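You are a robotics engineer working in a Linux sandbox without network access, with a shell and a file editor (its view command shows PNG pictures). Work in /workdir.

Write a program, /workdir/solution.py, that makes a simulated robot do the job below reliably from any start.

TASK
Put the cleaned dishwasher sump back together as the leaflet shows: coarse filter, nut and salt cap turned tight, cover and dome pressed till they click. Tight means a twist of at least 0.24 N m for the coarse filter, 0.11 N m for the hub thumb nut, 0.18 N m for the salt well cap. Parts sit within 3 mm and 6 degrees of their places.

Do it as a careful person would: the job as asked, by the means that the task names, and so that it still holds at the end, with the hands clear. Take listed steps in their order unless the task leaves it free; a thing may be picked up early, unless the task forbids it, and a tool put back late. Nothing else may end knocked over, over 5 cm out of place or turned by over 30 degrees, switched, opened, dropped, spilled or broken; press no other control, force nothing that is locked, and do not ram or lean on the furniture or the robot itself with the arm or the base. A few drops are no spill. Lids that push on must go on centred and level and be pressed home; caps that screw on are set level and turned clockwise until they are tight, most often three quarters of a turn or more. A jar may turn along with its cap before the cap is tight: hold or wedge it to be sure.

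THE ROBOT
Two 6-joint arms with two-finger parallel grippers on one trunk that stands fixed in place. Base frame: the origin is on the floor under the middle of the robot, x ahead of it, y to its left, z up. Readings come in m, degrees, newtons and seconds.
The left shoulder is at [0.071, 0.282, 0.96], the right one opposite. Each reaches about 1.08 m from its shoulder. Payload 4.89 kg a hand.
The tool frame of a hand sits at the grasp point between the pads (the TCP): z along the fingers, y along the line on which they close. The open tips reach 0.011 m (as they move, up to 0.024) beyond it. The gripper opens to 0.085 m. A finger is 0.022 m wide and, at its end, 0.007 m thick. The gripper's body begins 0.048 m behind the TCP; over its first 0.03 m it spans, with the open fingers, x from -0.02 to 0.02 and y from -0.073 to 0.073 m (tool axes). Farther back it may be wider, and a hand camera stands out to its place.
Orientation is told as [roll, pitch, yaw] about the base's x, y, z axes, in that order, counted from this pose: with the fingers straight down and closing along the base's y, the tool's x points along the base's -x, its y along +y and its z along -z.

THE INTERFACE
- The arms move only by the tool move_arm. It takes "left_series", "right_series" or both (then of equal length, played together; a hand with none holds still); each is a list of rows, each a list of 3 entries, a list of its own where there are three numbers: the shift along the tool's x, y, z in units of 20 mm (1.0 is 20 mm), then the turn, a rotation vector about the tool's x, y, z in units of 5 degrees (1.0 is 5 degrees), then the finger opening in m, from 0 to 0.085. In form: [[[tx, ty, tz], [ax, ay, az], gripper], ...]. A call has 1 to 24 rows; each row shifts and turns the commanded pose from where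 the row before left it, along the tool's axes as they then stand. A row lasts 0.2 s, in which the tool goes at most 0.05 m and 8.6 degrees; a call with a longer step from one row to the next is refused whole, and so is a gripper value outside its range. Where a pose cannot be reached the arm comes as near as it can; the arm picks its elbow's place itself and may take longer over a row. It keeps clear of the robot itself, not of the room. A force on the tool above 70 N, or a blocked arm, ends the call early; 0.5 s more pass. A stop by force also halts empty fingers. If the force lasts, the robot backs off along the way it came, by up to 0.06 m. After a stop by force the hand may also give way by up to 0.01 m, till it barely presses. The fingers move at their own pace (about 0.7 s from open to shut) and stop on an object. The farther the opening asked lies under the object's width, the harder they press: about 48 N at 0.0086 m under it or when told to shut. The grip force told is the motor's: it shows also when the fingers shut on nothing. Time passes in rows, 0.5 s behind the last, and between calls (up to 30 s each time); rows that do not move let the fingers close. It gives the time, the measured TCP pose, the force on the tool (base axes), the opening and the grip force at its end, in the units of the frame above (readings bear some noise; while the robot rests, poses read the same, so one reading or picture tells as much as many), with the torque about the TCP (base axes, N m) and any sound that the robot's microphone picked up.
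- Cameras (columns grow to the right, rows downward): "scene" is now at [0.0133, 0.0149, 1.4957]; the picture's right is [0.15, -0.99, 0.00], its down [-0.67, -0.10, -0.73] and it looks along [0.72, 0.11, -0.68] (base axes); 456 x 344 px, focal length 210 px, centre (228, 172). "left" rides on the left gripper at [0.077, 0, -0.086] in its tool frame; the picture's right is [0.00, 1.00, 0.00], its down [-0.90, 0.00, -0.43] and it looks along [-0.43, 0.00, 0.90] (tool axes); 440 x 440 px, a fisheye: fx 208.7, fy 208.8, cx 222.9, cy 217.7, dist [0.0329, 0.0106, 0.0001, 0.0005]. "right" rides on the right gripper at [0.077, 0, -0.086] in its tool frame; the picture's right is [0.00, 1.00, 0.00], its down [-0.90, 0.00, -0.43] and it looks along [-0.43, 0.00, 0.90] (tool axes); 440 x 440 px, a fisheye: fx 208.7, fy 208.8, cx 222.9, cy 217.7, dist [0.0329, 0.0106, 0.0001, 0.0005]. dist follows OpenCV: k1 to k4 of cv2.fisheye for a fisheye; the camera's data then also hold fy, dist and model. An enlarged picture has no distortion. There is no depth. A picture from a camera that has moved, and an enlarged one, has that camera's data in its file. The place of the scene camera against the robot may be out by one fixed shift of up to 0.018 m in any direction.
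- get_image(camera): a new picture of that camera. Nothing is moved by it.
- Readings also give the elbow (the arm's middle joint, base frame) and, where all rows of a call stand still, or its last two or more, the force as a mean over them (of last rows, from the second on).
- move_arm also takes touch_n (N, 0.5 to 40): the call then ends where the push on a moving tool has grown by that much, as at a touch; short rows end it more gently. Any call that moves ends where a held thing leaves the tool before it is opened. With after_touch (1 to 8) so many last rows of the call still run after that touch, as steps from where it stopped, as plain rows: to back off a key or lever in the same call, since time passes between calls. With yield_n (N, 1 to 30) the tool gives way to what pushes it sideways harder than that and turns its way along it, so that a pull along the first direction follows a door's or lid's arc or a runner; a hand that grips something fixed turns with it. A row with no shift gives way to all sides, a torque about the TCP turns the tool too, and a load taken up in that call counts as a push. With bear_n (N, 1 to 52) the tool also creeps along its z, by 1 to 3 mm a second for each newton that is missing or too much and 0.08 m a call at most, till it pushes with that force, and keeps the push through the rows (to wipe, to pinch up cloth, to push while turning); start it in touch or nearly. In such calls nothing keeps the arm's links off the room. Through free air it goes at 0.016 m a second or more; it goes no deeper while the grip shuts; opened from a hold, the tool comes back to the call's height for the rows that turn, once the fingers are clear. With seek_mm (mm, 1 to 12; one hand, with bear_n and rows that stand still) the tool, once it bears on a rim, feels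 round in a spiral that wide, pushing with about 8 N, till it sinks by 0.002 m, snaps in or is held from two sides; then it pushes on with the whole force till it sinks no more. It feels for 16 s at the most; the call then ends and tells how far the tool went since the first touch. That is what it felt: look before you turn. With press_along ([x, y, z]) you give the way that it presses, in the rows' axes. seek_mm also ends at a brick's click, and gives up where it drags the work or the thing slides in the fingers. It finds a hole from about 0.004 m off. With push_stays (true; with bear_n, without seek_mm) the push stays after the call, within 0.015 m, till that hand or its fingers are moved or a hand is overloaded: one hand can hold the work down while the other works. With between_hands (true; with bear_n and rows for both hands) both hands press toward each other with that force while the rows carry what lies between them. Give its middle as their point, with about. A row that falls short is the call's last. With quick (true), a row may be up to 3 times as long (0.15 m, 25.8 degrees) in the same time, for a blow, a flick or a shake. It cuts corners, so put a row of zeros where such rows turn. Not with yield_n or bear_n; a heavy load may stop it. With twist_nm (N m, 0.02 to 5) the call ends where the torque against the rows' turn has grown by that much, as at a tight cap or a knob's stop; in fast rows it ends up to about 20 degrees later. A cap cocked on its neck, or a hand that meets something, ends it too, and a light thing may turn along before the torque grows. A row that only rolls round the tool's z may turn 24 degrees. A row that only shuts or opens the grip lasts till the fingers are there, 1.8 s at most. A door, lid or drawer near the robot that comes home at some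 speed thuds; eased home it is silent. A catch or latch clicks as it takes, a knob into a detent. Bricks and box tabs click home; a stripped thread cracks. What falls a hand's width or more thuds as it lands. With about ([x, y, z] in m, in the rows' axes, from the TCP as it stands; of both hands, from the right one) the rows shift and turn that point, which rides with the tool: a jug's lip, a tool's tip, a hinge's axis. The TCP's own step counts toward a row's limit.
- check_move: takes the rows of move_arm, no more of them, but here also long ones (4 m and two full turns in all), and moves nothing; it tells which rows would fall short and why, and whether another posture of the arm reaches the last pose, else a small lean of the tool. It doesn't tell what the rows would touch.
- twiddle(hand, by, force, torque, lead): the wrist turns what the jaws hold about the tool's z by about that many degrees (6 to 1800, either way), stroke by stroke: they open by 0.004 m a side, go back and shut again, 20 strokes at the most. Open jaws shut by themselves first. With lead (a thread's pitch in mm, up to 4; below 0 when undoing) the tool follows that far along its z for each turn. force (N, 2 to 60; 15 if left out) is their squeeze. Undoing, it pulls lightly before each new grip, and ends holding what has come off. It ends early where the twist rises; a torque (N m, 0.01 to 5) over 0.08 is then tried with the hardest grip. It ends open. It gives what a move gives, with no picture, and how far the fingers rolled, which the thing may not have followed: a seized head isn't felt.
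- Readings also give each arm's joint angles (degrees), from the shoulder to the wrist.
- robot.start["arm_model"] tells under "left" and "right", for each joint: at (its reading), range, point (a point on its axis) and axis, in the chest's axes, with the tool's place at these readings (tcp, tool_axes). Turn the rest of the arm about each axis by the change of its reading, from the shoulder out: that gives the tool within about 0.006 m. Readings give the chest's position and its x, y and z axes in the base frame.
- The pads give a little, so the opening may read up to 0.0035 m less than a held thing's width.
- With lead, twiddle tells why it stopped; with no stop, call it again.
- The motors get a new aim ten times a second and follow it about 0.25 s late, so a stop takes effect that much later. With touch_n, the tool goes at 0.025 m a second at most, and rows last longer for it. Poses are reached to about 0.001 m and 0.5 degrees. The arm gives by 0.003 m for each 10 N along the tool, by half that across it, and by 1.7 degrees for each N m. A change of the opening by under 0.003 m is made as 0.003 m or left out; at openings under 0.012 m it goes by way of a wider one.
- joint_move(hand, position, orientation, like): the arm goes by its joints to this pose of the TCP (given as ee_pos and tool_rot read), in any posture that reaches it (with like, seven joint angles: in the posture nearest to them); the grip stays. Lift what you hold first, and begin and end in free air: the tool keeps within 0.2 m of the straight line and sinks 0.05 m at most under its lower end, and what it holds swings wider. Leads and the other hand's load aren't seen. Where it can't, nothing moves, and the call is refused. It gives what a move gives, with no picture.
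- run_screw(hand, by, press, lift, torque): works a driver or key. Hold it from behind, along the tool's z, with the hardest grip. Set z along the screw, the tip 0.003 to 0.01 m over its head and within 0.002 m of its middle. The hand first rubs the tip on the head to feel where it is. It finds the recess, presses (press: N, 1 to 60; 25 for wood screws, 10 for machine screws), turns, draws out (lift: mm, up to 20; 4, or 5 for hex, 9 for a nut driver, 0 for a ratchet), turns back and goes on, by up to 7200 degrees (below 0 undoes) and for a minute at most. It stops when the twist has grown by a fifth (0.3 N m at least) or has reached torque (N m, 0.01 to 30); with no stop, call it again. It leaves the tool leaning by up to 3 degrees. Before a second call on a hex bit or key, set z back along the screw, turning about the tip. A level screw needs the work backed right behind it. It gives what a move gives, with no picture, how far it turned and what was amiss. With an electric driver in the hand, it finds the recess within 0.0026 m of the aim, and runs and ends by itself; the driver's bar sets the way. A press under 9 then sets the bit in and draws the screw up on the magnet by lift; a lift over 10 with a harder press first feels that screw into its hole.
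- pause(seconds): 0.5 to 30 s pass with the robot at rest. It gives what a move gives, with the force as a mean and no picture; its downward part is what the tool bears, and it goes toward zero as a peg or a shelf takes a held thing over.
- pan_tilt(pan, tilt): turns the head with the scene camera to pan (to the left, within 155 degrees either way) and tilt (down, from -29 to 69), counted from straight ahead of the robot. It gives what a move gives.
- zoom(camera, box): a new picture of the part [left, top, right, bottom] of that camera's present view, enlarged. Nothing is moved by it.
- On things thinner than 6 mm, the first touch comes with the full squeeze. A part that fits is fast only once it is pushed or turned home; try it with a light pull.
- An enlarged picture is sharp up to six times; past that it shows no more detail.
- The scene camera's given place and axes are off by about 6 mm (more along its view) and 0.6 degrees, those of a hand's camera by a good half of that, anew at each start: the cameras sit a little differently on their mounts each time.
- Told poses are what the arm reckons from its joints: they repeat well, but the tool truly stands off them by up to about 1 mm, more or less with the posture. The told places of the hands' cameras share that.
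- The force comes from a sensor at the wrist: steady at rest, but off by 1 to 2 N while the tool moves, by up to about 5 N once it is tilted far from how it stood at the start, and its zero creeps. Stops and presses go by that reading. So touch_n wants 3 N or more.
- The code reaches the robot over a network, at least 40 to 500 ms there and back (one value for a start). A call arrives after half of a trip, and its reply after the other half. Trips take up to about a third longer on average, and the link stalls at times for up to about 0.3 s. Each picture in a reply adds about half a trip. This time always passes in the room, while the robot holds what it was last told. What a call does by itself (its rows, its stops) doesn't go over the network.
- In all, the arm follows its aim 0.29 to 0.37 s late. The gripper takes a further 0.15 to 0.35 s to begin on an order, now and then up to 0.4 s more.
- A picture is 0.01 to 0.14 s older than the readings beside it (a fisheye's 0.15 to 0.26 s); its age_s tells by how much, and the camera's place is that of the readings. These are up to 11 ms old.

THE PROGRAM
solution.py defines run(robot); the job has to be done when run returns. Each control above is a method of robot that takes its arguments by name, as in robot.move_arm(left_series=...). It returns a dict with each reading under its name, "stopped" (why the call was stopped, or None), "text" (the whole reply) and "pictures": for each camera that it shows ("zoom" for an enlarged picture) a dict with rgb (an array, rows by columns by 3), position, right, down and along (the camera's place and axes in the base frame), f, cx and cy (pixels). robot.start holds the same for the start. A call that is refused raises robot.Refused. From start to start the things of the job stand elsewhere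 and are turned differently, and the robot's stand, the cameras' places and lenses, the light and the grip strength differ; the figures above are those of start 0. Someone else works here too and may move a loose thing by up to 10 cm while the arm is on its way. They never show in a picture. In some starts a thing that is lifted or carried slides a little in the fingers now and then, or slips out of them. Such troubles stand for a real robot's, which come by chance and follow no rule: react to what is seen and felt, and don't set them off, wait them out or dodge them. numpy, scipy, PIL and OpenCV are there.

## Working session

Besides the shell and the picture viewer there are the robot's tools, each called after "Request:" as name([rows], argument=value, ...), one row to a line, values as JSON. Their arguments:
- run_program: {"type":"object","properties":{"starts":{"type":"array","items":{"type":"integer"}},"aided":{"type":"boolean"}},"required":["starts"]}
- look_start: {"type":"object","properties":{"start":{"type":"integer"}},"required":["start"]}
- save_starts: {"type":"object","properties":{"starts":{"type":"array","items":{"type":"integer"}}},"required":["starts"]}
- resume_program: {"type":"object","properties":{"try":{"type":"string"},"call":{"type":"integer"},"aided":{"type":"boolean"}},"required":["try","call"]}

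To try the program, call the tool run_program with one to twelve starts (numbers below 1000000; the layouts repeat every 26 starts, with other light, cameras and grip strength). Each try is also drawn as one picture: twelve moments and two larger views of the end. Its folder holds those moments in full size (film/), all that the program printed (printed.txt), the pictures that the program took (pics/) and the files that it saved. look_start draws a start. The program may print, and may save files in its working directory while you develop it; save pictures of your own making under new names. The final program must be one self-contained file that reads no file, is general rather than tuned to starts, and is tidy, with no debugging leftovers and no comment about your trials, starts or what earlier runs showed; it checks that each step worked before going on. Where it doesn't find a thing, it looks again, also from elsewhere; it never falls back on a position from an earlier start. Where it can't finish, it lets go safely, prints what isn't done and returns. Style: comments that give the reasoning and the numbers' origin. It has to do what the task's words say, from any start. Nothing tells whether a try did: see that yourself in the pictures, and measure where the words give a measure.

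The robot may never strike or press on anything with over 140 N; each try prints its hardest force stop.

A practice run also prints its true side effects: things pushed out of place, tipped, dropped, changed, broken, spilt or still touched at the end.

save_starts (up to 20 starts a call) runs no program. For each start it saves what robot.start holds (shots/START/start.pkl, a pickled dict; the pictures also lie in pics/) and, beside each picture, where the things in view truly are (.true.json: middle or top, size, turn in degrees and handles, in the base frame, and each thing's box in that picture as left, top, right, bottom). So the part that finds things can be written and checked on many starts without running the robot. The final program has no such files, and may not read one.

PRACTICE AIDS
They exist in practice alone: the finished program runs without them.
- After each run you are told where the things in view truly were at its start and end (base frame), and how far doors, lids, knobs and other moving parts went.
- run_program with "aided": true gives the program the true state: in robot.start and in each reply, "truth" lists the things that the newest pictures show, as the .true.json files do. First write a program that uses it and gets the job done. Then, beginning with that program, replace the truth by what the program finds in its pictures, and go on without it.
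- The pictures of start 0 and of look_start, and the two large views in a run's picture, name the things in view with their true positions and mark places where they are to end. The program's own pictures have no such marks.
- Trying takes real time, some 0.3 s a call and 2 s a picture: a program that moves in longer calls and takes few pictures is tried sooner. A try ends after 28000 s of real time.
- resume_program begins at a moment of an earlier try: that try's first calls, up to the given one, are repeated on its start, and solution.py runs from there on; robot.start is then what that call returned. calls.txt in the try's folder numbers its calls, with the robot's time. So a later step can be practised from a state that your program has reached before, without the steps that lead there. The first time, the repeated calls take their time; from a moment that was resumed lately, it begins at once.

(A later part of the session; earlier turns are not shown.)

```bash
cd /workdir && cat src/c_vision.py src/d_body.py
```

```text
# -------------------------------------------------------------------- vision

# Colours as (log R/G, log B/G), with the camera's cast taken out.
HUES = {"red": (0.85, -0.05), "orange": (0.55, -0.45), "yellow": (0.18, -0.8),
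        "green": (-0.5, -0.2), "blue": (-0.35, 0.4)}
WOOD = np.array([0.11, -0.19])
DIRECTIONS = 8      # edge directions that the search tells apart


class View:
    """An enlarged picture of a hand camera: a plain pinhole picture without distortion."""

    def __init__(self, picture, arm):
        self.arm, self.tool, self.gap = arm, arm.pose, arm.gap
        self.told = frame(np.stack([picture[k] for k in ("right", "down", "along")], 1), picture["position"])
        self.focal = np.array([picture["f"], picture.get("fy", picture["f"])])
        self.middle = np.array([picture["cx"], picture["cy"]]) - 0.5
        self.rgb = picture["rgb"]
        self._cache = {}

    def _kept(self, key, make):
        if key not in self._cache:
            self._cache[key] = make()
        return self._cache[key]

    @property
    def camera(self):
        return self.told @ self.arm.mount

    @property
    def image(self):
        """Logarithms make an edge as strong in the shade as in the light."""
        return self._kept("image", lambda: cv2.GaussianBlur(np.log(self.rgb.astype(np.float32) + 15), (0, 0), 0.8))

    def pixels(self, local):
        return local[..., :2] / np.maximum(local[..., 2:], 0.01) * self.focal + self.middle

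    def project(self, points):
        return self.pixels(apply(inverse(self.camera), points))

    def scale(self, point):
        """Pixels per metre at that point."""
        return self.focal[0] / max(apply(inverse(self.camera), point[None])[0, 2], 0.05)

    def lookup(self, uv):
        """Rows and columns of the pixels, and whether they lie in the picture and beside the fingers."""
        def unhidden():
            mask = np.zeros(self.rgb.shape[:2], np.uint8)
            mask[4:-4, 4:-4] = 1
            for corners in finger_boxes(self.gap):
                hull = cv2.convexHull(self.project(apply(self.tool, corners)).round().astype(np.int32))
                cv2.fillConvexPoly(mask, hull, 0)
            return mask.astype(bool)

        mask = self._kept("mask", unhidden)
        column, row = (np.clip(uv[..., i] + 0.5, 0, mask.shape[1 - i] - 1).astype(np.int32) for i in (0, 1))
        return row, column, mask[row, column]

    @property
    def grain(self):
        """The usual gradient on plain surfaces, which an edge has to stand out from."""
        def measure():
            return float(np.percentile(np.linalg.norm(np.diff(self.image[::3], axis=1), axis=2), 40)) / math.sqrt(3)
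        return self._kept("grain", measure)

    def edge_map(self, reach):
        """Per pixel and direction: how clearly such an edge runs within reach (pixels).

        What answers in every direction, like mesh or print, is taken off.
        """
        def make():
            image = cv2.GaussianBlur(self.image, (0, 0), 0.7)
            gx, gy = cv2.Sobel(image, -1, 1, 0) / 8, cv2.Sobel(image, -1, 0, 1) / 8
            xx, yy, xy = (gx * gx).mean(2), (gy * gy).mean(2), (gx * gy).mean(2)
            energy = np.hypot(xx - yy, 2 * xy)
            strength = energy / (energy + (2 * self.grain + 0.008) ** 2)
            normal = 0.5 * np.arctan2(2 * xy, xx - yy)
            disc = cv2.getStructuringElement(cv2.MORPH_ELLIPSE, (2 * radius + 1,) * 2)
            layers = [strength * np.sin(normal - i * np.pi / DIRECTIONS) ** 8 for i in range(DIRECTIONS)]
            layers = np.stack([cv2.GaussianBlur(cv2.dilate(a, disc), (0, 0), 0.5 * radius + 0.5) for a in layers], -1)
            return np.clip((layers - 0.6 * np.roll(layers, DIRECTIONS // 2, -1)) * 255, 0, 255).astype(np.uint8)

        radius = min((1, 2, 3, 5, 8, 12, 18), key=lambda r: abs(math.log(r / reach)))
        return self._kept(("edges", radius), make)

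    def colour_map(self, colour):
        """Per pixel: how well it has that colour, from 0 to 1."""
        def make():
            image = cv2.GaussianBlur(self.image, (0, 0), 1.0)
            chroma = image[..., [0, 2]] - image[..., 1:2] - self.arm.cast
            light = image.mean(2) - np.median(image[::4, ::4].mean(2))
            if colour in HUES:
                hue = np.array(HUES[colour])
                off_hue = angle_between(chroma, hue)
                match = ramp(np.linalg.norm(chroma, axis=2) / np.linalg.norm(hue), 0.35, 0.55) * ramp(off_hue, 24, 14)
            elif colour == "wood":
                match = ramp(np.linalg.norm(chroma - WOOD, axis=2), 0.16, 0.08)
            else:
                match = ramp(chroma[..., 0] - chroma[..., 1], 0.22, 0.12) * ramp(np.linalg.norm(chroma, axis=2), 0.3, 0.2)
                if colour == "dark":
                    match *= ramp(light, 0.1, -0.3)
                elif colour == "white":
                    match *= ramp(light, -0.4, -0.1)
            return (match * 255).astype(np.uint8)

        return self._kept(("colour", colour), make)

    def forget(self):
        self._cache = {}


def ramp(value, zero_at, one_at):
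    return np.clip((value - zero_at) / (one_at - zero_at), 0, 1)


def share(matches, weights, directions):
    """The weight of the matches, less by as much as they favour one direction (radians) in the picture.

    A true outline matches all round; a chance one only lies along some straight edges.
    """
    hits = (matches * weights).sum(-1)
    mean = hits / (weights.sum(-1) + 1e-9)
    return hits - np.abs(((matches - mean[..., None]) * weights * np.exp(2j * directions)).sum(-1))


def colour_score(thing, poses, views):
    """How much of the thing would show its colour. Points inside it fall on it from any side."""
    hits, seen = np.zeros(len(poses)), np.zeros(len(poses))
    for view in views:
        row, column, ok = view.lookup(view.pixels(apply(inverse(view.camera) @ poses, thing.core)))
        hits += (view.colour_map(thing.colour)[row, column] * ok).sum(1) / 255
        seen += ok.sum(1)
    return hits / np.maximum(seen, 0.3 * len(thing.core))


def edge_score(thing, poses, views, reach):
    """How much of the thing's outline would lie within reach (m) of fitting edges."""
    shape = thing.shape
    every = max(1, len(shape.edges) // 110)
    hits, seen = np.zeros(len(poses)), np.zeros(len(poses))
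    whole = np.full(len(poses), 1e-6)
    for view in views:
        relative = inverse(view.camera) @ poses
        centre = thing.centre(relative)
        margin = shape.radius * view.focal[0] / np.maximum(centre[:, 2:], 0.05)
        uv = view.pixels(centre)
        inside = np.flatnonzero(np.all((uv > -margin) & (uv < np.array(view.rgb.shape[1::-1]) + margin), 1))
        if len(inside) == 0:
            continue
        edges = view.edge_map(reach * view.focal[0] / np.median(centre[inside, 2]).clip(0.05))
        for chunk in np.array_split(inside, len(inside) // 3000 + 1):
            pose = relative[chunk]
            points, tangents, weights = shape.outline(inverse(pose)[:, :3, 3], every)
            local, along = apply(pose, points), tangents @ np.swapaxes(pose[:, :3, :3], 1, 2)
            flat = along[..., :2] * local[..., 2:] - local[..., :2] * along[..., 2:]
            direction = np.arctan2(flat[..., 1], flat[..., 0]).astype(np.float32)
            row, column, ok = view.lookup(view.pixels(local))
            layer = np.round(direction * DIRECTIONS / np.pi).astype(int) % DIRECTIONS
            hits[chunk] += share(edges[row, column, layer] / 255, weights * ok, direction)
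            seen[chunk] += (weights * ok).sum(1)
            whole[chunk] = np.maximum(whole[chunk], weights.sum(1))
    return hits / np.maximum(seen, 0.5 * whole)


def overlap(thing, poses, others):
    """How deep the thing would reach into the others."""
    points = np.r_[thing.shape.edges[::len(thing.shape.edges) // 24 + 1, 0], thing.core, [thing.shape.middle]]
    depth = np.zeros(len(poses))
    for other in others:
        near = np.linalg.norm(thing.centre(poses) - other.centre(), axis=1) < thing.shape.radius + other.shape.radius
        depth[near] = np.maximum(depth[near], -other.distance(apply(poses[near], points), 0.0).min(1))
    return depth


def search(thing, poses, views, step, keep=3, lean=1.0, lift=1.0, others=()):
    """The best few distinct poses from a grid with that step, each narrowed down by random tries.

    lean and lift say how freely tilt and height may change on the way. None reaches into the other things.
    """
    def score(candidates, reach):
        return edge_score(thing, candidates, views, reach) * (0.3 + colour_score(thing, candidates, views))

    colours = colour_score(thing, poses, views)
    poses = poses[colours >= 0.5 * colours.max()]
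    poses = poses[overlap(thing, poses, others) < step + 2 * MM]
    if len(poses) == 0:
        return []
    scores, best = score(poses, 0.6 * step), []
    probes = apply(poses, thing.shape.middle + np.array([[0, 0, 0], [0, 0, 0.03], [0.03, 0, 0]]))
    probes = probes[:, :2] if getattr(thing, "round", False) else probes
    while len(best) < keep and scores.max() > 0:
        i = scores.argmax()
        best.append(poses[i])
        scores[np.linalg.norm(probes - probes[i], axis=2).max(1) < 2.5 * step] = 0
    if not best:
        return []
    middle = shift(*thing.shape.middle)
    best = np.array(best) @ middle
    spread = np.array([1, 1, 0.6 * lift, lean, lean, 1]) / np.r_[1, 1, 1, [thing.shape.radius] * 3]
    for size in 0.5 * step * np.array([1, 0.8, 0.6, 0.45, 0.3, 0.2]):
        steps = RANDOM.normal(size=(len(best), 150, 6)) * spread * size
        steps[:, 0] = 0
        tries = nudged(best[:, None], steps)
        scores = score((tries @ inverse(middle)).reshape(-1, 4, 4), max(size, 0.4 * MM)).reshape(len(best), -1)
        best = tries[np.arange(len(best)), scores.argmax(1)]
    return list(best[np.argsort(-scores.max(1))] @ inverse(middle))


def hidden(points, eye, things):
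    """Which points have some thing between them and the eye."""
    rays, result = unit(eye - points), np.zeros(len(points), bool)
    for thing in things:
        back, shape = inverse(thing.pose), thing.shape
        start, way = apply(back, points), rays @ back[:3, :3].T + 1e-9
        ends = np.stack([(shape.low - start) / way, (shape.high - start) / way])
        first, last = np.maximum(ends.min(0).max(1), 0.6 * MM), np.minimum(ends.max(0).min(1), 0.15)
        through = np.flatnonzero((last > first) & ~result)
        if len(through):
            depth = first[through, None] + (last - first)[through, None] * np.linspace(0, 1, 40) ** 1.5
            samples = start[through, None] + way[through, None] * depth[..., None]
            result[through] = shape.distance(samples).min(1) < -0.3 * MM
    return result


def edge_peaks(view, uv, normals, reach):
    """Along each normal: where the picture's edges lie (pixels from uv) and how far they stand out."""
    steps = np.arange(-reach - 1, reach + 1.01, 0.5)
    sideways = normals[:, ::-1] * [-1, 1]
    profile = 0
    for side in (-2, 0, 2):
        spots = (uv[:, None] + steps[:, None] * normals[:, None] + side * sideways[:, None]).astype(np.float32)
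        profile = profile + cv2.remap(view.image, spots[..., 0], spots[..., 1], cv2.INTER_LINEAR,
                                      borderMode=cv2.BORDER_REPLICATE) / 3
    slope = np.linalg.norm(profile[:, 2:] - profile[:, :-2], axis=2) / math.sqrt(3)
    before, here, after = slope[:, :-2], slope[:, 1:-1], slope[:, 2:]
    peak = (here >= after) & (here > before)
    between = 0.25 * (after - before) / np.maximum(2 * here - before - after, 1e-9)
    return steps[2:-2] + between * peak, np.clip(here - 1.5 * view.grain, 0, 0.05) * peak


@dataclass
class Fit:
    pose: np.ndarray
    quality: float              # the share of the visible outline that lies on edges, less for a wrong colour
    information: np.ndarray     # what the pictures alone say of the pose: the inverse of its covariance


def uncertainty(level, height, lean, spin, axes=np.eye(3)):
    """The information matrix for these spreads (mm and degrees) along and about the given axes."""
    both = np.kron(np.eye(2), axes)
    spreads = np.r_[np.array([level, level, height]) * MM, np.radians([lean, lean, spin])]
    return both @ np.diag(spreads ** -2.0) @ both.T


def fit(thing, pose, views, prior, around=None, others=(), widths=(1.2, 0.9, 0.7, 0.5, 0.4, 0.3, 0.3, 0.3)):
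    """Draws the model's outline onto the nearest edges, in ever narrower bands (mm).

    prior is the information that holds the pose near `around` (or where it starts).
    """
    around = pose if around is None else around
    shape, visible = thing.shape, {}
    for width in widths:
        information, pull, matched, total = np.zeros((6, 6)), np.zeros(6), 0.0, 1e-6
        for view in views:
            eye = view.camera[:3, 3]
            points, tangents, weights = shape.outline(apply(inverse(pose), eye[None]))
            points, tangents, weights = apply(pose, points[0]), tangents @ pose[:3, :3].T, weights[0]
            uv = view.project(points)
            if view not in visible:
                ok = (weights > 0) & view.lookup(uv)[2]
                ok[ok] = ~hidden(points[ok], eye, [Thing("", shape, pose), *others])
                visible[view] = ok
            ok = visible[view]
            if ok.sum() < 8:
                continue
            points, uv, weights = points[ok], uv[ok], weights[ok]
            normals = unit(view.project(points + 1e-4 * tangents[ok]) - uv)[:, ::-1] * [-1, 1]
            band = max(0.7, width * MM * view.scale(thing.centre(pose)))
            places, strengths = edge_peaks(view, uv, normals, math.ceil(3 * band))
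            strengths = strengths * np.exp(-0.5 * (places / band) ** 2)
            found = strengths.sum(1)
            misses = (strengths * places).sum(1) / (found + 1e-9)
            matches = found / (found + 0.008)
            trust = weights * matches
            matched += share(matches, weights, np.arctan2(normals[:, 1], normals[:, 0]))
            total += weights.sum()
            slopes = np.stack([((view.project(points + 1e-5 * axis) - uv) * normals).sum(1) / 1e-5
                               for axis in np.eye(3)], 1)
            slopes = np.c_[slopes, np.cross(points - pose[:3, 3], slopes)]
            # Neighbouring points share their errors: about every fifth counts as a new measurement.
            information += slopes.T @ (slopes * trust[:, None]) / band ** 2 / 5
            pull += slopes.T @ (trust * misses) / band ** 2 / 5
        pose = nudged(pose, np.linalg.solve(information + prior, 1.3 * pull + prior @ offset(pose, around)))
    colour = colour_score(thing, pose[None], views)[0]
    return Fit(pose, matched / max(total, 0.2 * shape.weights.sum()) * float(ramp(colour, -0.2, 0.6)), information)


def best_fit(thing, poses, views, prior, **options):
    fits = [fit(thing, pose, views, prior, **options) for pose in poses]
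    return max(fits, key=lambda f: f.quality, default=Fit(None, 0.0, None))


# ------------------------------------------------------------ arms and hands
# Link lengths, offsets and joint ranges are those of robot.start["arm_model"];
# the gripper's outline was measured in pictures from the other hand.

FINGERS_DOWN = np.diag([-1.0, 1.0, -1.0, 1.0])
UPPER_ARM, FOREARM, WRIST_SIDE, WRIST_AHEAD, WRIST_TO_TCP = 0.425, 0.392, 0.134, 0.1, 0.242
# The elbow keeps a bend of 10 degrees, and each joint a few degrees of its range in hand.
JOINT_LOW = np.array([-168, -94, 10, -63, -167, -171])
JOINT_HIGH = np.array([168, 110, 160, 270, 167, 171])


def tip_reach(gap):
    """How far the fingertips stand beyond the TCP: they swing on links 57.5 mm long."""
    return math.sqrt(0.0575 ** 2 - (gap / 2 - 0.0055) ** 2) - 0.033


def finger_boxes(gap):
    """Corners (tool frame) of boxes that cover the fingers with a little to spare."""
    inner, tip = gap / 2 / MM, tip_reach(gap) / MM
    boxes = [((-12, 12), (inner - 0.7, inner + 9), (tip - 39, tip + 1)),
             ((-10, 10), (inner + 7, inner + 15), (tip - 45, tip - 5)),
             ((-21, 21), (inner - 1, inner + 35), (tip - 60, tip - 37)),
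             ((-21, 21), (0, 78), (-70, -44))]
    return [np.array(list(itertools.product(*box))) * [1, side, 1] * MM for box in boxes for side in (1, -1)]


def hand_spheres(gap, play=0.0):
    """Spheres (x, y, z, radius) that cover the hand while each finger opens by `play` more."""
    inner, tip = gap / 2 / MM, tip_reach(gap) / MM
    pad, back = inner + 7.5 + play / MM, inner + 14 + play / MM
    finger = [(x, y, tip, 0.7) for x in np.linspace(-11, 11, 7) for y in (inner + 0.7, (inner + pad) / 2, pad)]
    finger += [(x, y, tip - up, 0.7) for x in (-11, 0, 11) for y in (inner + 0.7, pad) for up in (6, 13, 21, 30)]
    finger += [(x, back, tip - up, 0.7) for x in (-8, 0, 8) for up in (6, 14, 24, 34)]
    finger += [(x, y, z, 13) for x in (-8, 8) for y, z in ((inner + 13, tip - 48), (back + 10, tip - 52))]
    finger += [(0, (back + 70) / 2, -50, 15), (0, 60, -66, 16), (0, 58, -82, 18), (0, 24, -70, 26)]
    body = [(0, 0, -70, 26), (0, 0, -120, 44), (0, 0, -155, 44), (0, 0, -190, 44),
            (81, 0, -98, 24), (-43, 0, -94, 22), (-43, 0, -110, 22)]
    return np.r_[finger, np.array(finger) * [1, -1, 1, 1], body] * MM


class Linkage:
    """Forward and inverse kinematics of one arm; joints are six angles in degrees."""

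    def __init__(self, side):
        self.sign = 1 if side == "left" else -1
        self.shoulder = np.array([0.06, 0.42 * self.sign, 0.96])

    def frames(self, joints):
        """Frames at the shoulder, the elbow, the forearm's end, the wrist and the TCP."""
        s, q = self.sign, np.moveaxis(joints, -1, 0)
        shoulder = shift(*self.shoulder) @ turn("z", -s * q[0]) @ turn("y", q[1])
        elbow = shoulder @ shift(z=UPPER_ARM) @ turn("y", q[2])
        end = elbow @ shift(z=FOREARM) @ turn("y", -q[3])
        wrist = end @ shift(WRIST_AHEAD, -s * WRIST_SIDE) @ turn("x", s * (q[4] - 90))
        return shoulder, elbow, end, wrist, wrist @ turn("z", s * q[5]) @ FINGERS_DOWN @ shift(z=WRIST_TO_TCP)

    def tool(self, joints):
        return self.frames(joints)[-1]

    def posture(self, joints):
        """Whether the arm reaches back over its shoulder, and whether its wrist is flipped."""
        wrist = self.frames(joints)[3][:3, 3] - self.shoulder
        return bool(wrist @ turn("z", -self.sign * joints[0])[:3, 0] < 0), bool(joints[4] < 0)

    def solve(self, tools, posture):
        """Joint angles for the tool poses in that posture, and which of them are within range."""
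        s, (backward, flipped) = self.sign, posture
        wrist = tools[..., :3, 3] - WRIST_TO_TCP * tools[..., :3, 2] - self.shoulder
        away = np.hypot(wrist[..., 0], wrist[..., 1])
        aside = s * np.degrees(np.arcsin(np.minimum(WRIST_SIDE / away, 1)))
        azimuth = np.degrees(np.arctan2(wrist[..., 1], wrist[..., 0])) + (180 - aside if backward else aside)
        m = turn("z", -azimuth) @ tools @ FINGERS_DOWN
        pitch = np.degrees(np.arctan2(m[..., 0, 2], m[..., 2, 2])) + 180 * flipped
        swing = np.degrees(np.arcsin(np.clip(-m[..., 1, 2], -1, 1)))
        roll = np.degrees(np.arctan2(m[..., 1, 0], m[..., 1, 1])) + 180 * flipped
        ahead = np.sqrt(np.maximum(away ** 2 - WRIST_SIDE ** 2, 0)) * (-1 if backward else 1) \
            - WRIST_AHEAD * np.cos(np.radians(pitch))
        above = wrist[..., 2] + WRIST_AHEAD * np.sin(np.radians(pitch))
        bend = np.arccos(np.clip((ahead ** 2 + above ** 2 - UPPER_ARM ** 2 - FOREARM ** 2)
                                 / (2 * UPPER_ARM * FOREARM), -1, 1))
        lift = np.degrees(np.arctan2(ahead, above)
                          - np.arctan2(FOREARM * np.sin(bend), UPPER_ARM + FOREARM * np.cos(bend)))
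        joints = np.stack([wrap(-s * azimuth), lift, np.degrees(bend), wrap(lift + np.degrees(bend) - pitch - 105) + 105,
                           wrap(90 + s * (180 - swing if flipped else swing)), wrap(s * roll)], -1)
        # Near a straight wrist, or with the wrist over the shoulder, small steps need wild joint motion.
        regular = (np.abs(swing) < 70) & (away > WRIST_SIDE + 0.04)
        return joints, regular & np.all((joints > JOINT_LOW) & (joints < JOINT_HIGH), -1)

    def spheres(self, joints):
        """Centres and radii of spheres that cover the arm from its upper arm to its wrist."""
        shoulder, elbow, end, wrist, _ = self.frames(joints)
        inward = -self.sign
        links = [(shoulder, [(0, 0.135 * inward, z, 0.056) for z in (0.15, 0.25, 0.35)]),
                 (elbow, [(0, y * inward, 0, 0.06) for y in (-0.003, 0.07, 0.15)]
                  + [(0, -0.003 * inward, z, r) for z, r in zip(np.arange(1, 12) * 0.032, (0.058, 0.055, 0.05, *[0.044] * 8))]),
                 (end, [(0, y * inward, 0, 0.05) for y in (-0.01, 0.06, 0.134)] + [(-0.03, 0.134 * inward, 0, 0.05)]),
                 (wrist, [(0, 0, 0.02, 0.05), (0, 0, -0.03, 0.05)])]
        centres = np.concatenate([apply(link, np.array(rows)[:, :3]) for link, rows in links], -2)
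        return centres, np.array([row[3] for _, rows in links for row in rows])
```

```bash
cd /workdir && cat src/e_arm.py src/g_grasps.py
```

```text
ROW_SHIFT, ROW_TURN = 0.045, 8.0    # just under what one row may do
ROWS_PER_CALL = 24
GIVE = 0.3 * MM                     # how far the arm gives for each newton along the tool
TRAVEL_MARGIN = 10 * MM             # the arm lags and cuts corners by about this much at speed
LINK_MARGIN = 12 * MM               # the links feel no touch, and the room is known to some 5 mm
EFFORT = np.array([2.0, 2.0, 1.2, 1.0, 1.0, 1.0])   # time that a degree of each joint costs


class Spheres:
    """An obstacle made of spheres: the other arm."""

    def __init__(self, centres, radii):
        self.centres, self.radii = centres, radii

    def distance(self, points, reach):
        low, high = (self.centres - self.radii[:, None]).min(0), (self.centres + self.radii[:, None]).max(0)
        near = np.max(np.maximum(low - points, points - high), -1) < reach
        result = np.full(near.shape, np.inf)
        result[near] = (np.linalg.norm(points[near][:, None] - self.centres, axis=2) - self.radii).min(1)
        return result


def pose_steps(start, end, step, degrees=ROW_TURN):
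    """Poses along the straight way to end, no farther apart than step and degrees."""
    way = offset(start, end)
    count = max(1, math.ceil(max(np.linalg.norm(way[:3]) / step, np.degrees(np.linalg.norm(way[3:])) / degrees)))
    return list(nudged(start, np.outer(np.arange(1, count + 1) / count, way)))


def joint_steps(start, end, step):
    count = max(1, math.ceil(np.max(np.abs(end - start) * EFFORT) / step))
    return start + np.outer(np.arange(1, count + 1) / count, end - start)


def find_path(start, goal, is_free, rounds=400):
    """Joint waypoints from start to goal: straight, else in an arch, else by two random trees."""
    def open_way(a, b):
        return is_free(joint_steps(a, b, 2.0)).all()

    if open_way(start, goal):
        return [goal]
    for up in (2, 4, 7, 11, 16):
        # Shoulder and wrist turning alike lift the tool without tilting it.
        lift = np.array([0, up, 0, up, 0, 0]) * -np.sign(start[1] + start[2] / 2)
        for way in ([start, start + lift, goal + lift, goal], [start, (start + goal) / 2 + lift, goal]):
            if all(open_way(a, b) for a, b in zip(way, way[1:])):
                return way[1:]
    trees = [[(start, None)], [(goal, None)]]

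    def grow(tree, toward):
        nearest = min(tree, key=lambda node: np.linalg.norm((node[0] - toward) * EFFORT))
        steps = joint_steps(nearest[0], toward, 2.0)
        free = int(np.cumprod(is_free(steps)).sum())
        if free:
            tree.append((steps[free - 1], nearest))
        return (tree[-1] if free else nearest), free == len(steps)

    for i in range(rounds):
        spread = RANDOM.choice([8, 20, 20 + 100 * i / rounds]) / EFFORT
        sample = start + RANDOM.random() * (goal - start) + RANDOM.normal(size=6) * spread
        node, _ = grow(trees[i % 2], np.clip(sample, JOINT_LOW + 1, JOINT_HIGH - 1))
        other, joined = grow(trees[1 - i % 2], node[0])
        if joined:
            halves = [[], []]
            for half, link in zip(halves, (node, other)[::1 - 2 * (i % 2)]):
                while link:
                    half.append(link[0])
                    link = link[1]
            way = halves[0][::-1] + halves[1]
            for _ in range(40):
                # Cut corners between random points of the way.
                a, b = sorted(RANDOM.integers(len(way) - 1, size=2))
                p, q = (way[k] + RANDOM.choice([0, RANDOM.random(), 1]) * (way[k + 1] - way[k]) for k in (a, b))
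                if b > a and open_way(p, q):
                    way = way[:a + 1] + [p, q] + way[b + 1:]
            kept = [start]
            while len(way) > 1:
                way = way[next((k for k in range(len(way) - 1, 1, -1) if open_way(way[0], way[k])), 1):]
                kept.append(way[0])
            return kept[1:]
    return None


class Arm:
    """One arm with its hand and camera: readings, straight moves, and travel round obstacles."""

    def __init__(self, robot, side, scene):
        self.robot, self.side, self.scene = robot, side, scene
        self.linkage = Linkage(side)
        self.sounds = []
        self.read(robot.start)
        self.opening = min(self.gap, 0.085)
        self.lens = robot.start["pictures"][side]
        self.camera_in_tool = inverse(self.pose) @ frame(
            np.stack([self.lens[k] for k in ("right", "down", "along")], 1), self.lens["position"])
        self.mount = np.eye(4)      # how the camera truly sits against its told place
        self.cast = np.zeros(2)     # its colour cast
        self.calibrated = False
        self.parked = False
        self.held, self.in_hand = None, None    # the part in the fingers, and its pose in the tool frame

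    def read(self, reply):
        def value(name):
            return np.array(reply[f"{self.side}_{name}"], float)

        turned = Rotation.from_euler("xyz", value("tool_rot"), degrees=True).as_matrix()
        self.pose = frame(turned, value("ee_pos")) @ FINGERS_DOWN
        self.joints = np.delete(value("joint angles"), 2)   # the third of the seven is a dummy
        self.posture = self.linkage.posture(self.joints)
        self.force, self.torque = value("contact_force"), value("ft_torque")
        self.gap, self.squeeze = float(value("finger_gap")), float(value("finger_force"))
        self.sounds += [line for line in reply["text"].splitlines() if line.startswith("heard")]

    # ---- moving

    def follow(self, poses, rest=0, **options):
        """Goes through the poses, a row each. Returns why it was stopped, or None."""
        self.parked &= len(poses) == 0
        poses = list(poses) + [None] * rest
        for first in range(0, len(poses), ROWS_PER_CALL):
            rows, last = [], self.pose
            for pose in poses[first:first + ROWS_PER_CALL]:
                step = np.zeros(6) if pose is None else offset(np.eye(4), inverse(last) @ pose)
                parts = math.ceil(max(np.linalg.norm(step[:3]) / 0.049, np.degrees(np.linalg.norm(step[3:])) / 8.5, 1))
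                step, last = step / parts, last if pose is None else pose
                rows.append([(step[:3] / 0.02).tolist(), (np.degrees(step[3:]) / 5).tolist(), self.opening])
            reply = self.robot.move_arm(**{f"{self.side}_series": rows}, **options)
            self.read(reply)
            if reply["stopped"]:
                return reply["stopped"]
        return None

    def rest(self, rows=2, **options):
        return self.follow([], rest=rows, **options)

    def set_opening(self, opening):
        """The fingers need up to 0.75 s to begin and 0.7 s for their whole way."""
        self.opening = float(np.clip(opening, 0, 0.085))
        self.rest(5)

    def move(self, *targets, step=0.02):
        poses = []
        for target in targets:
            poses += pose_steps(poses[-1] if poses else self.pose, target, step, 5.0)
        return self.follow(poses, rest=1)

    def settle(self, target):
        """Takes out what is left after a move, which is up to a millimetre."""
        for _ in range(3):
            miss = offset(self.pose, target)
            if np.linalg.norm(miss[:3]) < 0.35 * MM and np.degrees(np.linalg.norm(miss[3:])) < 0.35:
                break
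            self.move(target, step=0.008)

    def feel(self, target, newtons=5.0, step=0.005):
        """Goes straight toward the target till it touches something. Returns how far short it stayed."""
        start = self.pose
        self.follow(pose_steps(start, target, step), touch_n=newtons)
        return float((target[:3, 3] - self.pose[:3, 3]) @ unit(target[:3, 3] - start[:3, 3]))

    def pressing(self, newtons):
        """Options for move_arm that push straight down, however the tool leans."""
        return {"bear_n": newtons, "press_along": (-self.pose[2, :3]).tolist()}

    def unload(self, weight):
        """Backs off till it barely presses; else the hand would spring down when the fingers open."""
        for _ in range(2):
            push = self.force[2] - weight
            if push > 3:
                self.move(raised(self.pose, GIVE * (push - 1.5)))

    def as_obstacle(self):
        centres, radii = self.linkage.spheres(self.joints)
        hand = apply(self.pose, np.array([[0, 0, -0.02], [0.02, 0, -0.09], [0, 0, -0.17]]))
        return Spheres(np.r_[centres, hand], np.r_[radii, 0.08, 0.09, 0.05] + 0.03)

    def clearance(self, joints, hand, things, reach=0.01):
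        """The least gap between the things and the hand's spheres or the arm's links, for each set of joints."""
        result = np.full(len(joints), reach)
        links, thickness = self.linkage.spheres(joints)
        bodies = [(apply(self.linkage.tool(joints), hand[:, :3]), hand[:, 3], things),
                  (links, thickness + LINK_MARGIN,
                   self.scene.room + [self.scene.clutter] + [t for t in things if isinstance(t, Spheres)])]
        for centres, radii, obstacles in bodies:
            low, high = centres.min((0, 1)), centres.max((0, 1))
            for thing in obstacles:
                if isinstance(thing, Thing):
                    away = np.maximum(np.maximum(low - thing.centre(), thing.centre() - high), 0)
                    if np.linalg.norm(away) > thing.shape.radius + radii.max() + reach:
                        continue
                result = np.minimum(result, (thing.distance(centres, radii + reach) - radii).min(1))
        return result

    def travel_room(self, joints):
        """Clearance beyond the margin that travel at speed needs, with whatever the hand holds."""
        hand = hand_spheres(min(self.gap, self.opening), abs(self.gap - self.opening) / 2)
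        hand = hand[(hand[:, 3] > MM) | (np.arange(len(hand)) % 3 == 0)]
        if self.held:
            points = apply(self.in_hand, self.held.shape.edges[::4, 0])
            hand = np.r_[hand, np.c_[points, np.zeros(len(points))]]
        return self.clearance(joints, hand + [0, 0, 0, TRAVEL_MARGIN], self.scene.in_way_of_travel(self))

    def way_out(self, joints):
        """From a tight spot: small joint steps, each the one that gains most room."""
        moves = np.array(list(itertools.product((0, 1, -1), repeat=5)))
        moves = np.c_[unit(moves), np.zeros(len(moves))] * 2 / EFFORT
        way = [joints]
        while len(way) < 40 and self.travel_room(way[-1][None])[0] < 0:
            best = np.argmax(self.travel_room(way[-1] + moves) - 0.05 * MM * np.count_nonzero(moves, 1))
            if best == 0:
                break
            way.append(way[-1] + moves[best])
        return way

    def plan(self, goal, rounds=400):
        """Joint waypoints from here to the goal, or None."""
        first, last = self.way_out(self.joints), self.way_out(goal)
        allowed = min(0, *self.travel_room(np.array([first[-1], last[-1]])))

        def is_free(joints):
            # The tool must not swing up, and no row may ask for a straight wrist.
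            steady = (self.linkage.tool(joints)[:, 2, 2] < -0.2) & (np.abs(np.abs(joints[:, 4]) - 90) < 70)
            return steady & (self.travel_room(joints) >= allowed)

        way = find_path(first[-1], last[-1], is_free, rounds) if allowed > -TRAVEL_MARGIN / 2 else None
        return way and first[1:] + way + last[-2::-1]

    def travel(self, target, make_way=True):
        """Goes to a pose in free air along a planned way."""
        if make_way:
            self.scene.make_way_for(self)
        goal, reachable = self.linkage.solve(target, self.posture)
        way = self.plan(goal) if reachable else None
        if way is None:
            raise Trouble(f"no free way for the {self.side} arm")
        poses = [self.pose]
        for a, b in zip([self.joints] + way, way):
            fine = self.linkage.tool(joint_steps(a, b, 0.4))
            for pose, ahead in zip(fine, fine[1:]):
                turned = np.degrees(np.arccos(np.clip((np.sum(poses[-1][:3, :3] * ahead[:3, :3]) - 1) / 2, -1, 1)))
                if np.linalg.norm(ahead[:3, 3] - poses[-1][:3, 3]) > ROW_SHIFT or turned > ROW_TURN:
                    poses.append(pose)
            poses += [fine[-1]] * (1 + (len(fine) > 10))    # a still row keeps the corner from being cut
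        # The arm needs a second to come to rest, and a picture is up to 0.26 s older than its told place.
        stopped = self.follow(poses[1:], rest=3)
        miss = offset(self.pose, target)
        if stopped or np.linalg.norm(miss[:3]) > 8 * MM or np.degrees(np.linalg.norm(miss[3:])) > 4:
            raise Trouble(f"the {self.side} arm did not get through ({stopped or 'fell short'})")

    # ---- looking

    def zoom(self, point, half, rest=0):
        """An enlarged picture that reaches `half` metres to each side of the point."""
        self.rest(rest)
        lens = self.lens
        local = apply(inverse(self.pose @ self.camera_in_tool @ self.mount), point[None])[0]
        # The window in the plain picture; enlarging more than six times shows no more detail.
        reach = max(math.atan2(half, np.linalg.norm(local)), math.radians(10))
        low, high = (np.tan(np.clip(np.arctan2(local[:2], local[2]) + side * reach, -0.95, 0.95)) for side in (-1, 1))
        corners = np.array([[low, [low[0], high[1]]], [[high[0], low[1]], high]])
        # Its corners in the fisheye picture.
        angle = np.arctan(np.linalg.norm(corners, axis=2, keepdims=True))
        bent = angle * (1 + sum(k * angle ** (2 * i + 2) for i, k in enumerate(lens["dist"])))
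        uv = np.clip([lens["cx"], lens["cy"]] + lens["f"] * bent * unit(corners), 0, lens["rgb"].shape[1::-1])
        box = uv[0, :, 0].max(), uv[:, 0, 1].max(), uv[1, :, 0].min(), uv[:, 1, 1].min()
        return View(self.robot.zoom(camera=self.side, box=[round(v) for v in box])["pictures"]["zoom"], self)

    def stations(self, point, half, distance, slant, unlike=(), ignore=()):
        """Tool poses from which the camera has a free view of the point, the handiest first, with their costs.

        They favour that distance and slant from straight above, and differ from the views in `unlike`.
        """
        azimuth, lean, factor, roll = (a.ravel() for a in np.meshgrid(
            np.arange(0, 360, 30) + RANDOM.uniform(0, 30), (4, 14, 24, 34, 44, 54), (1, 1.2, 1.5, 1.9),
            np.arange(0, 360, 20) + RANDOM.uniform(0, 20)))
        # The fingertips show from 6 degrees under the picture's middle, so the point is kept above it.
        above = np.clip(np.degrees(np.arctan2(half, distance * factor)) - 3, 4, 24)
        cameras = shift(*point) @ turn("z", azimuth) @ turn("y", lean) @ shift(z=distance * factor) \
            @ FINGERS_DOWN @ turn("z", roll) @ turn("x", -above)
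        tools = cameras @ inverse(self.camera_in_tool)
        joints, ok = self.linkage.solve(tools, self.posture)
        cost = np.max(np.abs(joints - self.joints) * EFFORT, 1) / 90 + ((lean - slant) / 15) ** 2 + 2 * (factor - 1)
        for view in unlike:
            apart = angle_between(cameras[:, :3, 3] - point, view.camera[:3, 3] - point)
            cost += 5 * np.exp(-(apart / 28) ** 2)
            if not self.calibrated:
                # Only different rolls tell a shifted camera from a shifted pan.
                cost += 4 * np.exp(-(angle_between(cameras[:, :3, 0], view.camera[:3, 0]) / 45) ** 2)
        order = np.flatnonzero(ok & (tools[:, 2, 2] < -0.55))
        order = order[np.argsort(cost[order])]
        probes = point + np.r_[[[0, 0, 0]], ring_of_points(min(0.4 * half / MM, 25), 0, 4)]
        blockers = [thing for thing in self.scene.solid_things() if thing not in ignore]
        for batch in np.array_split(order, len(order) // 40 + 1):
            for i in batch[self.travel_room(joints[batch]) >= 0] if len(batch) else ():
                eye = cameras[i, :3, 3]
                ray = point + np.outer(np.linspace(0, 1, 8), eye - point)
                if not hidden(probes, eye, blockers).any() \
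                        and self.scene.other(self).as_obstacle().distance(ray, 0.05).min() > 0:
                    yield tools[i], cost[i]

    def look(self, point, half, distance, slant, unlike=(), ignore=()):
        self.scene.make_way_for(self)
        for tool, _ in itertools.islice(self.stations(point, half, distance, slant, unlike, ignore), 3):
            try:
                self.travel(tool)
            except Trouble:
                continue
            return self.zoom(point, half)
        raise Trouble(f"the {self.side} camera gets no free view")


# -------------------------------------------------------------------- grasps

PLAY = 5 * MM       # each open finger stays this far from the part
SQUEEZE = 4 * MM    # an opening this far under a part's width presses with about 19 N
# Far things can only be reached with a leaning tool, and lying ones are taken from the side.
PITCHES = [0, 180] + [sign * pitch for pitch in (8, 16, 24, 32, 42, 52, 65, 83, 100, 115, 130, 150) for sign in (1, -1)]
BITES = (2.5, 3.5, 5, 6.5, 8, 10)   # mm that the fingertips reach past the near end of the held face
GOOD_ENOUGH = 6.0   # the cost of a carry up to which no regrasp is looked for


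@dataclass
class Grasp:
    tool: np.ndarray    # the tool's pose in the part's frame
    width: float
    cost: float
    play: float = PLAY


def grasps_of(part):
    """All ways to hold a part in which only the pads touch it. Long contacts and upright tools cost least."""
    grasps = []
    for rank, grip in enumerate(part.grips):
        width, band = grip.width * MM, grip.z1 - grip.z0
        tip, hand = tip_reach(width), hand_spheres(width + 2 * MM, PLAY - MM)
        contact = np.linspace((*grip.at, grip.z0), (*grip.at, grip.z1), 40) * MM
        for spin, pitch, bite in itertools.product(grip.spins, PITCHES, BITES):
            angle = math.radians(pitch)
            near = grip.z0 + band * (0.5 + np.clip(math.cos(angle), -0.5, 0.5))
            # A leaning pad holds with its lower corner, so that this corner need not reach deep.
            tool = shift(*np.array([*grip.at, near]) * MM) @ turn("z", spin) @ FINGERS_DOWN @ turn("y", pitch) \
                @ shift(4 * MM * math.sin(2 * angle), 0, bite * MM - tip)
            x, _, z = apply(inverse(tool), contact).T
            length = band * np.mean((np.abs(x) < 9.5 * MM) & (z < tip))
            if length > 2.2 and np.min(part.shape.distance(apply(tool, hand[:, :3])) - hand[:, 3]) > -0.5 * MM:
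                lean = min(abs(pitch), 45) / (12 if part.soft else 30)
                grasps.append(Grasp(tool, width, 6 / length + 3 / bite + lean ** 2 + rank))
    return grasps


def pushes_on(part):
    """Poses for pressing a part home: shut fingers on a lid's middle, or a finger on each side of the seal."""
    width, top = 2 * 25.4 * MM * part.soft, part.shape.high[2]
    return [Grasp(shift(z=top) @ FINGERS_DOWN @ turn("y", pitch) @ shift(9 * MM * np.sign(pitch), 0, -tip_reach(width)),
                  width, (pitch / 12) ** 2, play=0) for pitch in PITCHES if abs(pitch) < 35]


class Site:
    """A place for a part, with what it costs each arm to come down onto it by each grasp and at each spin."""

    def __init__(self, scene, part, pose, grasps, low=0.0, entry=0.0):
        self.pose, self.grasps, self.low, self.entry = pose, grasps, low, entry
        bottom = apply(pose, part.shape.edges[:, 0])[:, 2].min()
        clutter = scene.clutter.pose[2, 3] + scene.clutter.shape.high[2]
        self.top = max(clutter + TRAVEL_MARGIN + 2 * MM - bottom, entry + 15 * MM, low + 25 * MM)
        self.tools = pose @ part.spins @ np.array([grasp.tool for grasp in grasps])[:, None]
        self.things = scene.in_way_of_hand(part)
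        self.costs = {arm: self.rate(arm, self.tools, grasps) for arm in scene.arms if arm.calibrated}

    def rate(self, arm, tools, grasps):
        """Infinite where the arm does not reach or the hand would touch something, and higher near those limits."""
        levels = [level for level in self.low + np.array([0, 8, 20, 45]) * MM if level < self.top] + [self.top]
        joints, reachable = arm.linkage.solve(np.array([raised(tools, level) for level in levels]), arm.posture)
        spare = np.minimum(joints - JOINT_LOW, JOINT_HIGH - joints).min((0, -1))
        cost = 1.5 * ramp(spare, 15, 0) + np.abs(joints[0, ..., 5]) / 400 + 2 * (1 + tools[..., 2, 2])
        cost[~reachable.all(0) | (tools[..., 2, 2] > -0.25)] = np.inf
        room = np.full(cost.shape, np.inf)
        for width, play in {(grasp.width, grasp.play) for grasp in grasps}:
            alike = np.array([grasp.width == width for grasp in grasps])[:, None]
            for level in joints:
                alive = alike & np.isfinite(cost) & (room > 0.3 * MM)
                if alive.any():
                    room[alive] = np.minimum(room[alive], arm.clearance(level[alive], hand_spheres(width, play),
                                                                        self.things, reach=5 * MM))
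        return np.where(room > 0.3 * MM, cost + 1.5 * ramp(room, 4 * MM, 0) ** 2, np.inf)

    def best_tool(self, arm, index):
        return self.tools[index, np.argmin(self.costs[arm][index])]


@dataclass
class Carry:
    cost: float
    arm: Arm
    index: int      # of the grasp
    start: Site
    end: Site


def best_carry(start, end):
    """The cheapest arm and grasp that work at both sites."""
    carries = []
    for arm in start.costs:
        costs = start.costs[arm].min(1) + end.costs[arm].min(1) + [grasp.cost for grasp in start.grasps]
        carries.append(Carry(costs.min() + 0.2 * arm.parked, arm, int(costs.argmin()), start, end))
    return min(carries, key=lambda carry: carry.cost)


def free_spots(scene, part):
    """Well spread points on the board with room for the part and the fingers, those near the robot first."""
    size = np.linalg.norm(part.shape.high[:2]) if not part.round else part.shape.radius
    spots = combine(scene.board.pose, grid(0.195 - min(size, 0.05), 0.385 - min(size, 0.05), 0.01))[:, :3, 3]
    room = np.min([thing.distance(spots + [0, 0, 4 * MM], 0.2) for thing in scene.solid_things(part)], 0)
    cost = spots[:, 0] + 0.3 * np.linalg.norm(spots - part.centre(), axis=1) - 3 * np.minimum(room, size + 0.04)
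    cost[room < min(size + 0.012, 0.055)] = np.inf
    while np.isfinite(cost).any():
        spot = spots[cost.argmin()]
        cost[np.linalg.norm(spots - spot, axis=1) < 0.09] = np.inf
        yield spot


def stops_for(scene, part):
    """Poses in which the part can be set down for a new grasp. Lying ones come last, as round parts may roll."""
    spots = list(itertools.islice(free_spots(scene, part), 8))
    yaws = turn("z", heading(scene.board.pose) + np.arange(0, 360 / (1 if part.round else len(part.spins)), 45))
    ways = [np.eye(4)[None] if part.round else yaws]
    if part.round and tilt(part.pose) > 45:
        ways.append(combine(yaws, turn("y", part.lying)))
    others = scene.solid_things(part)
    for attitudes in ways:
        for spot in spots:
            for pose in scene.resting(part, spot[None], attitudes):
                outline = apply(pose, part.shape.edges[:, 0])
                on_board = np.all(scene.support(outline[::7]) > scene.board.pose[2, 3] - MM)
                if on_board and min(thing.distance(outline, 0.02).min() for thing in others) > 8 * MM:
                    yield pose


def plan_carry(scene, part, grasps):
    """The next carry on the part's way: to its seat if one grasp will do, else to a stop from which one will."""
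    start = Site(scene, part, part.pose, grasps)
    seat = Site(scene, part, scene.pan.pose @ part.seat, grasps, part.short, part.entry)
    first = best_carry(start, seat)
    total, reached, leading_on = first.cost, [], []
    regrasp = 3.0   # the cost of setting a part down and looking at it again
    for pose in itertools.islice(stops_for(scene, part), 48):
        if total < GOOD_ENOUGH + len(reached):
            break
        stop = Site(scene, part, pose, grasps)
        there, onward = best_carry(start, stop), best_carry(stop, seat)
        ways = [(there.cost + onward.cost + regrasp, there)]
        if not np.isfinite(total):
            ways += [(a.cost + best_carry(a.end, stop).cost + onward.cost + 2 * regrasp, a) for a in reached]
            ways += [(there.cost + best_carry(stop, b.start).cost + b.cost + 2 * regrasp, there) for b in leading_on]
        total, first = min(ways + [(total, first)], key=lambda way: way[0])
        reached += [there] * bool(np.isfinite(there.cost))
        leading_on += [onward] * bool(np.isfinite(onward.cost))
    if not np.isfinite(total):
        raise Trouble(f"no grasp brings the {part.name} to its seat")
    return first
```

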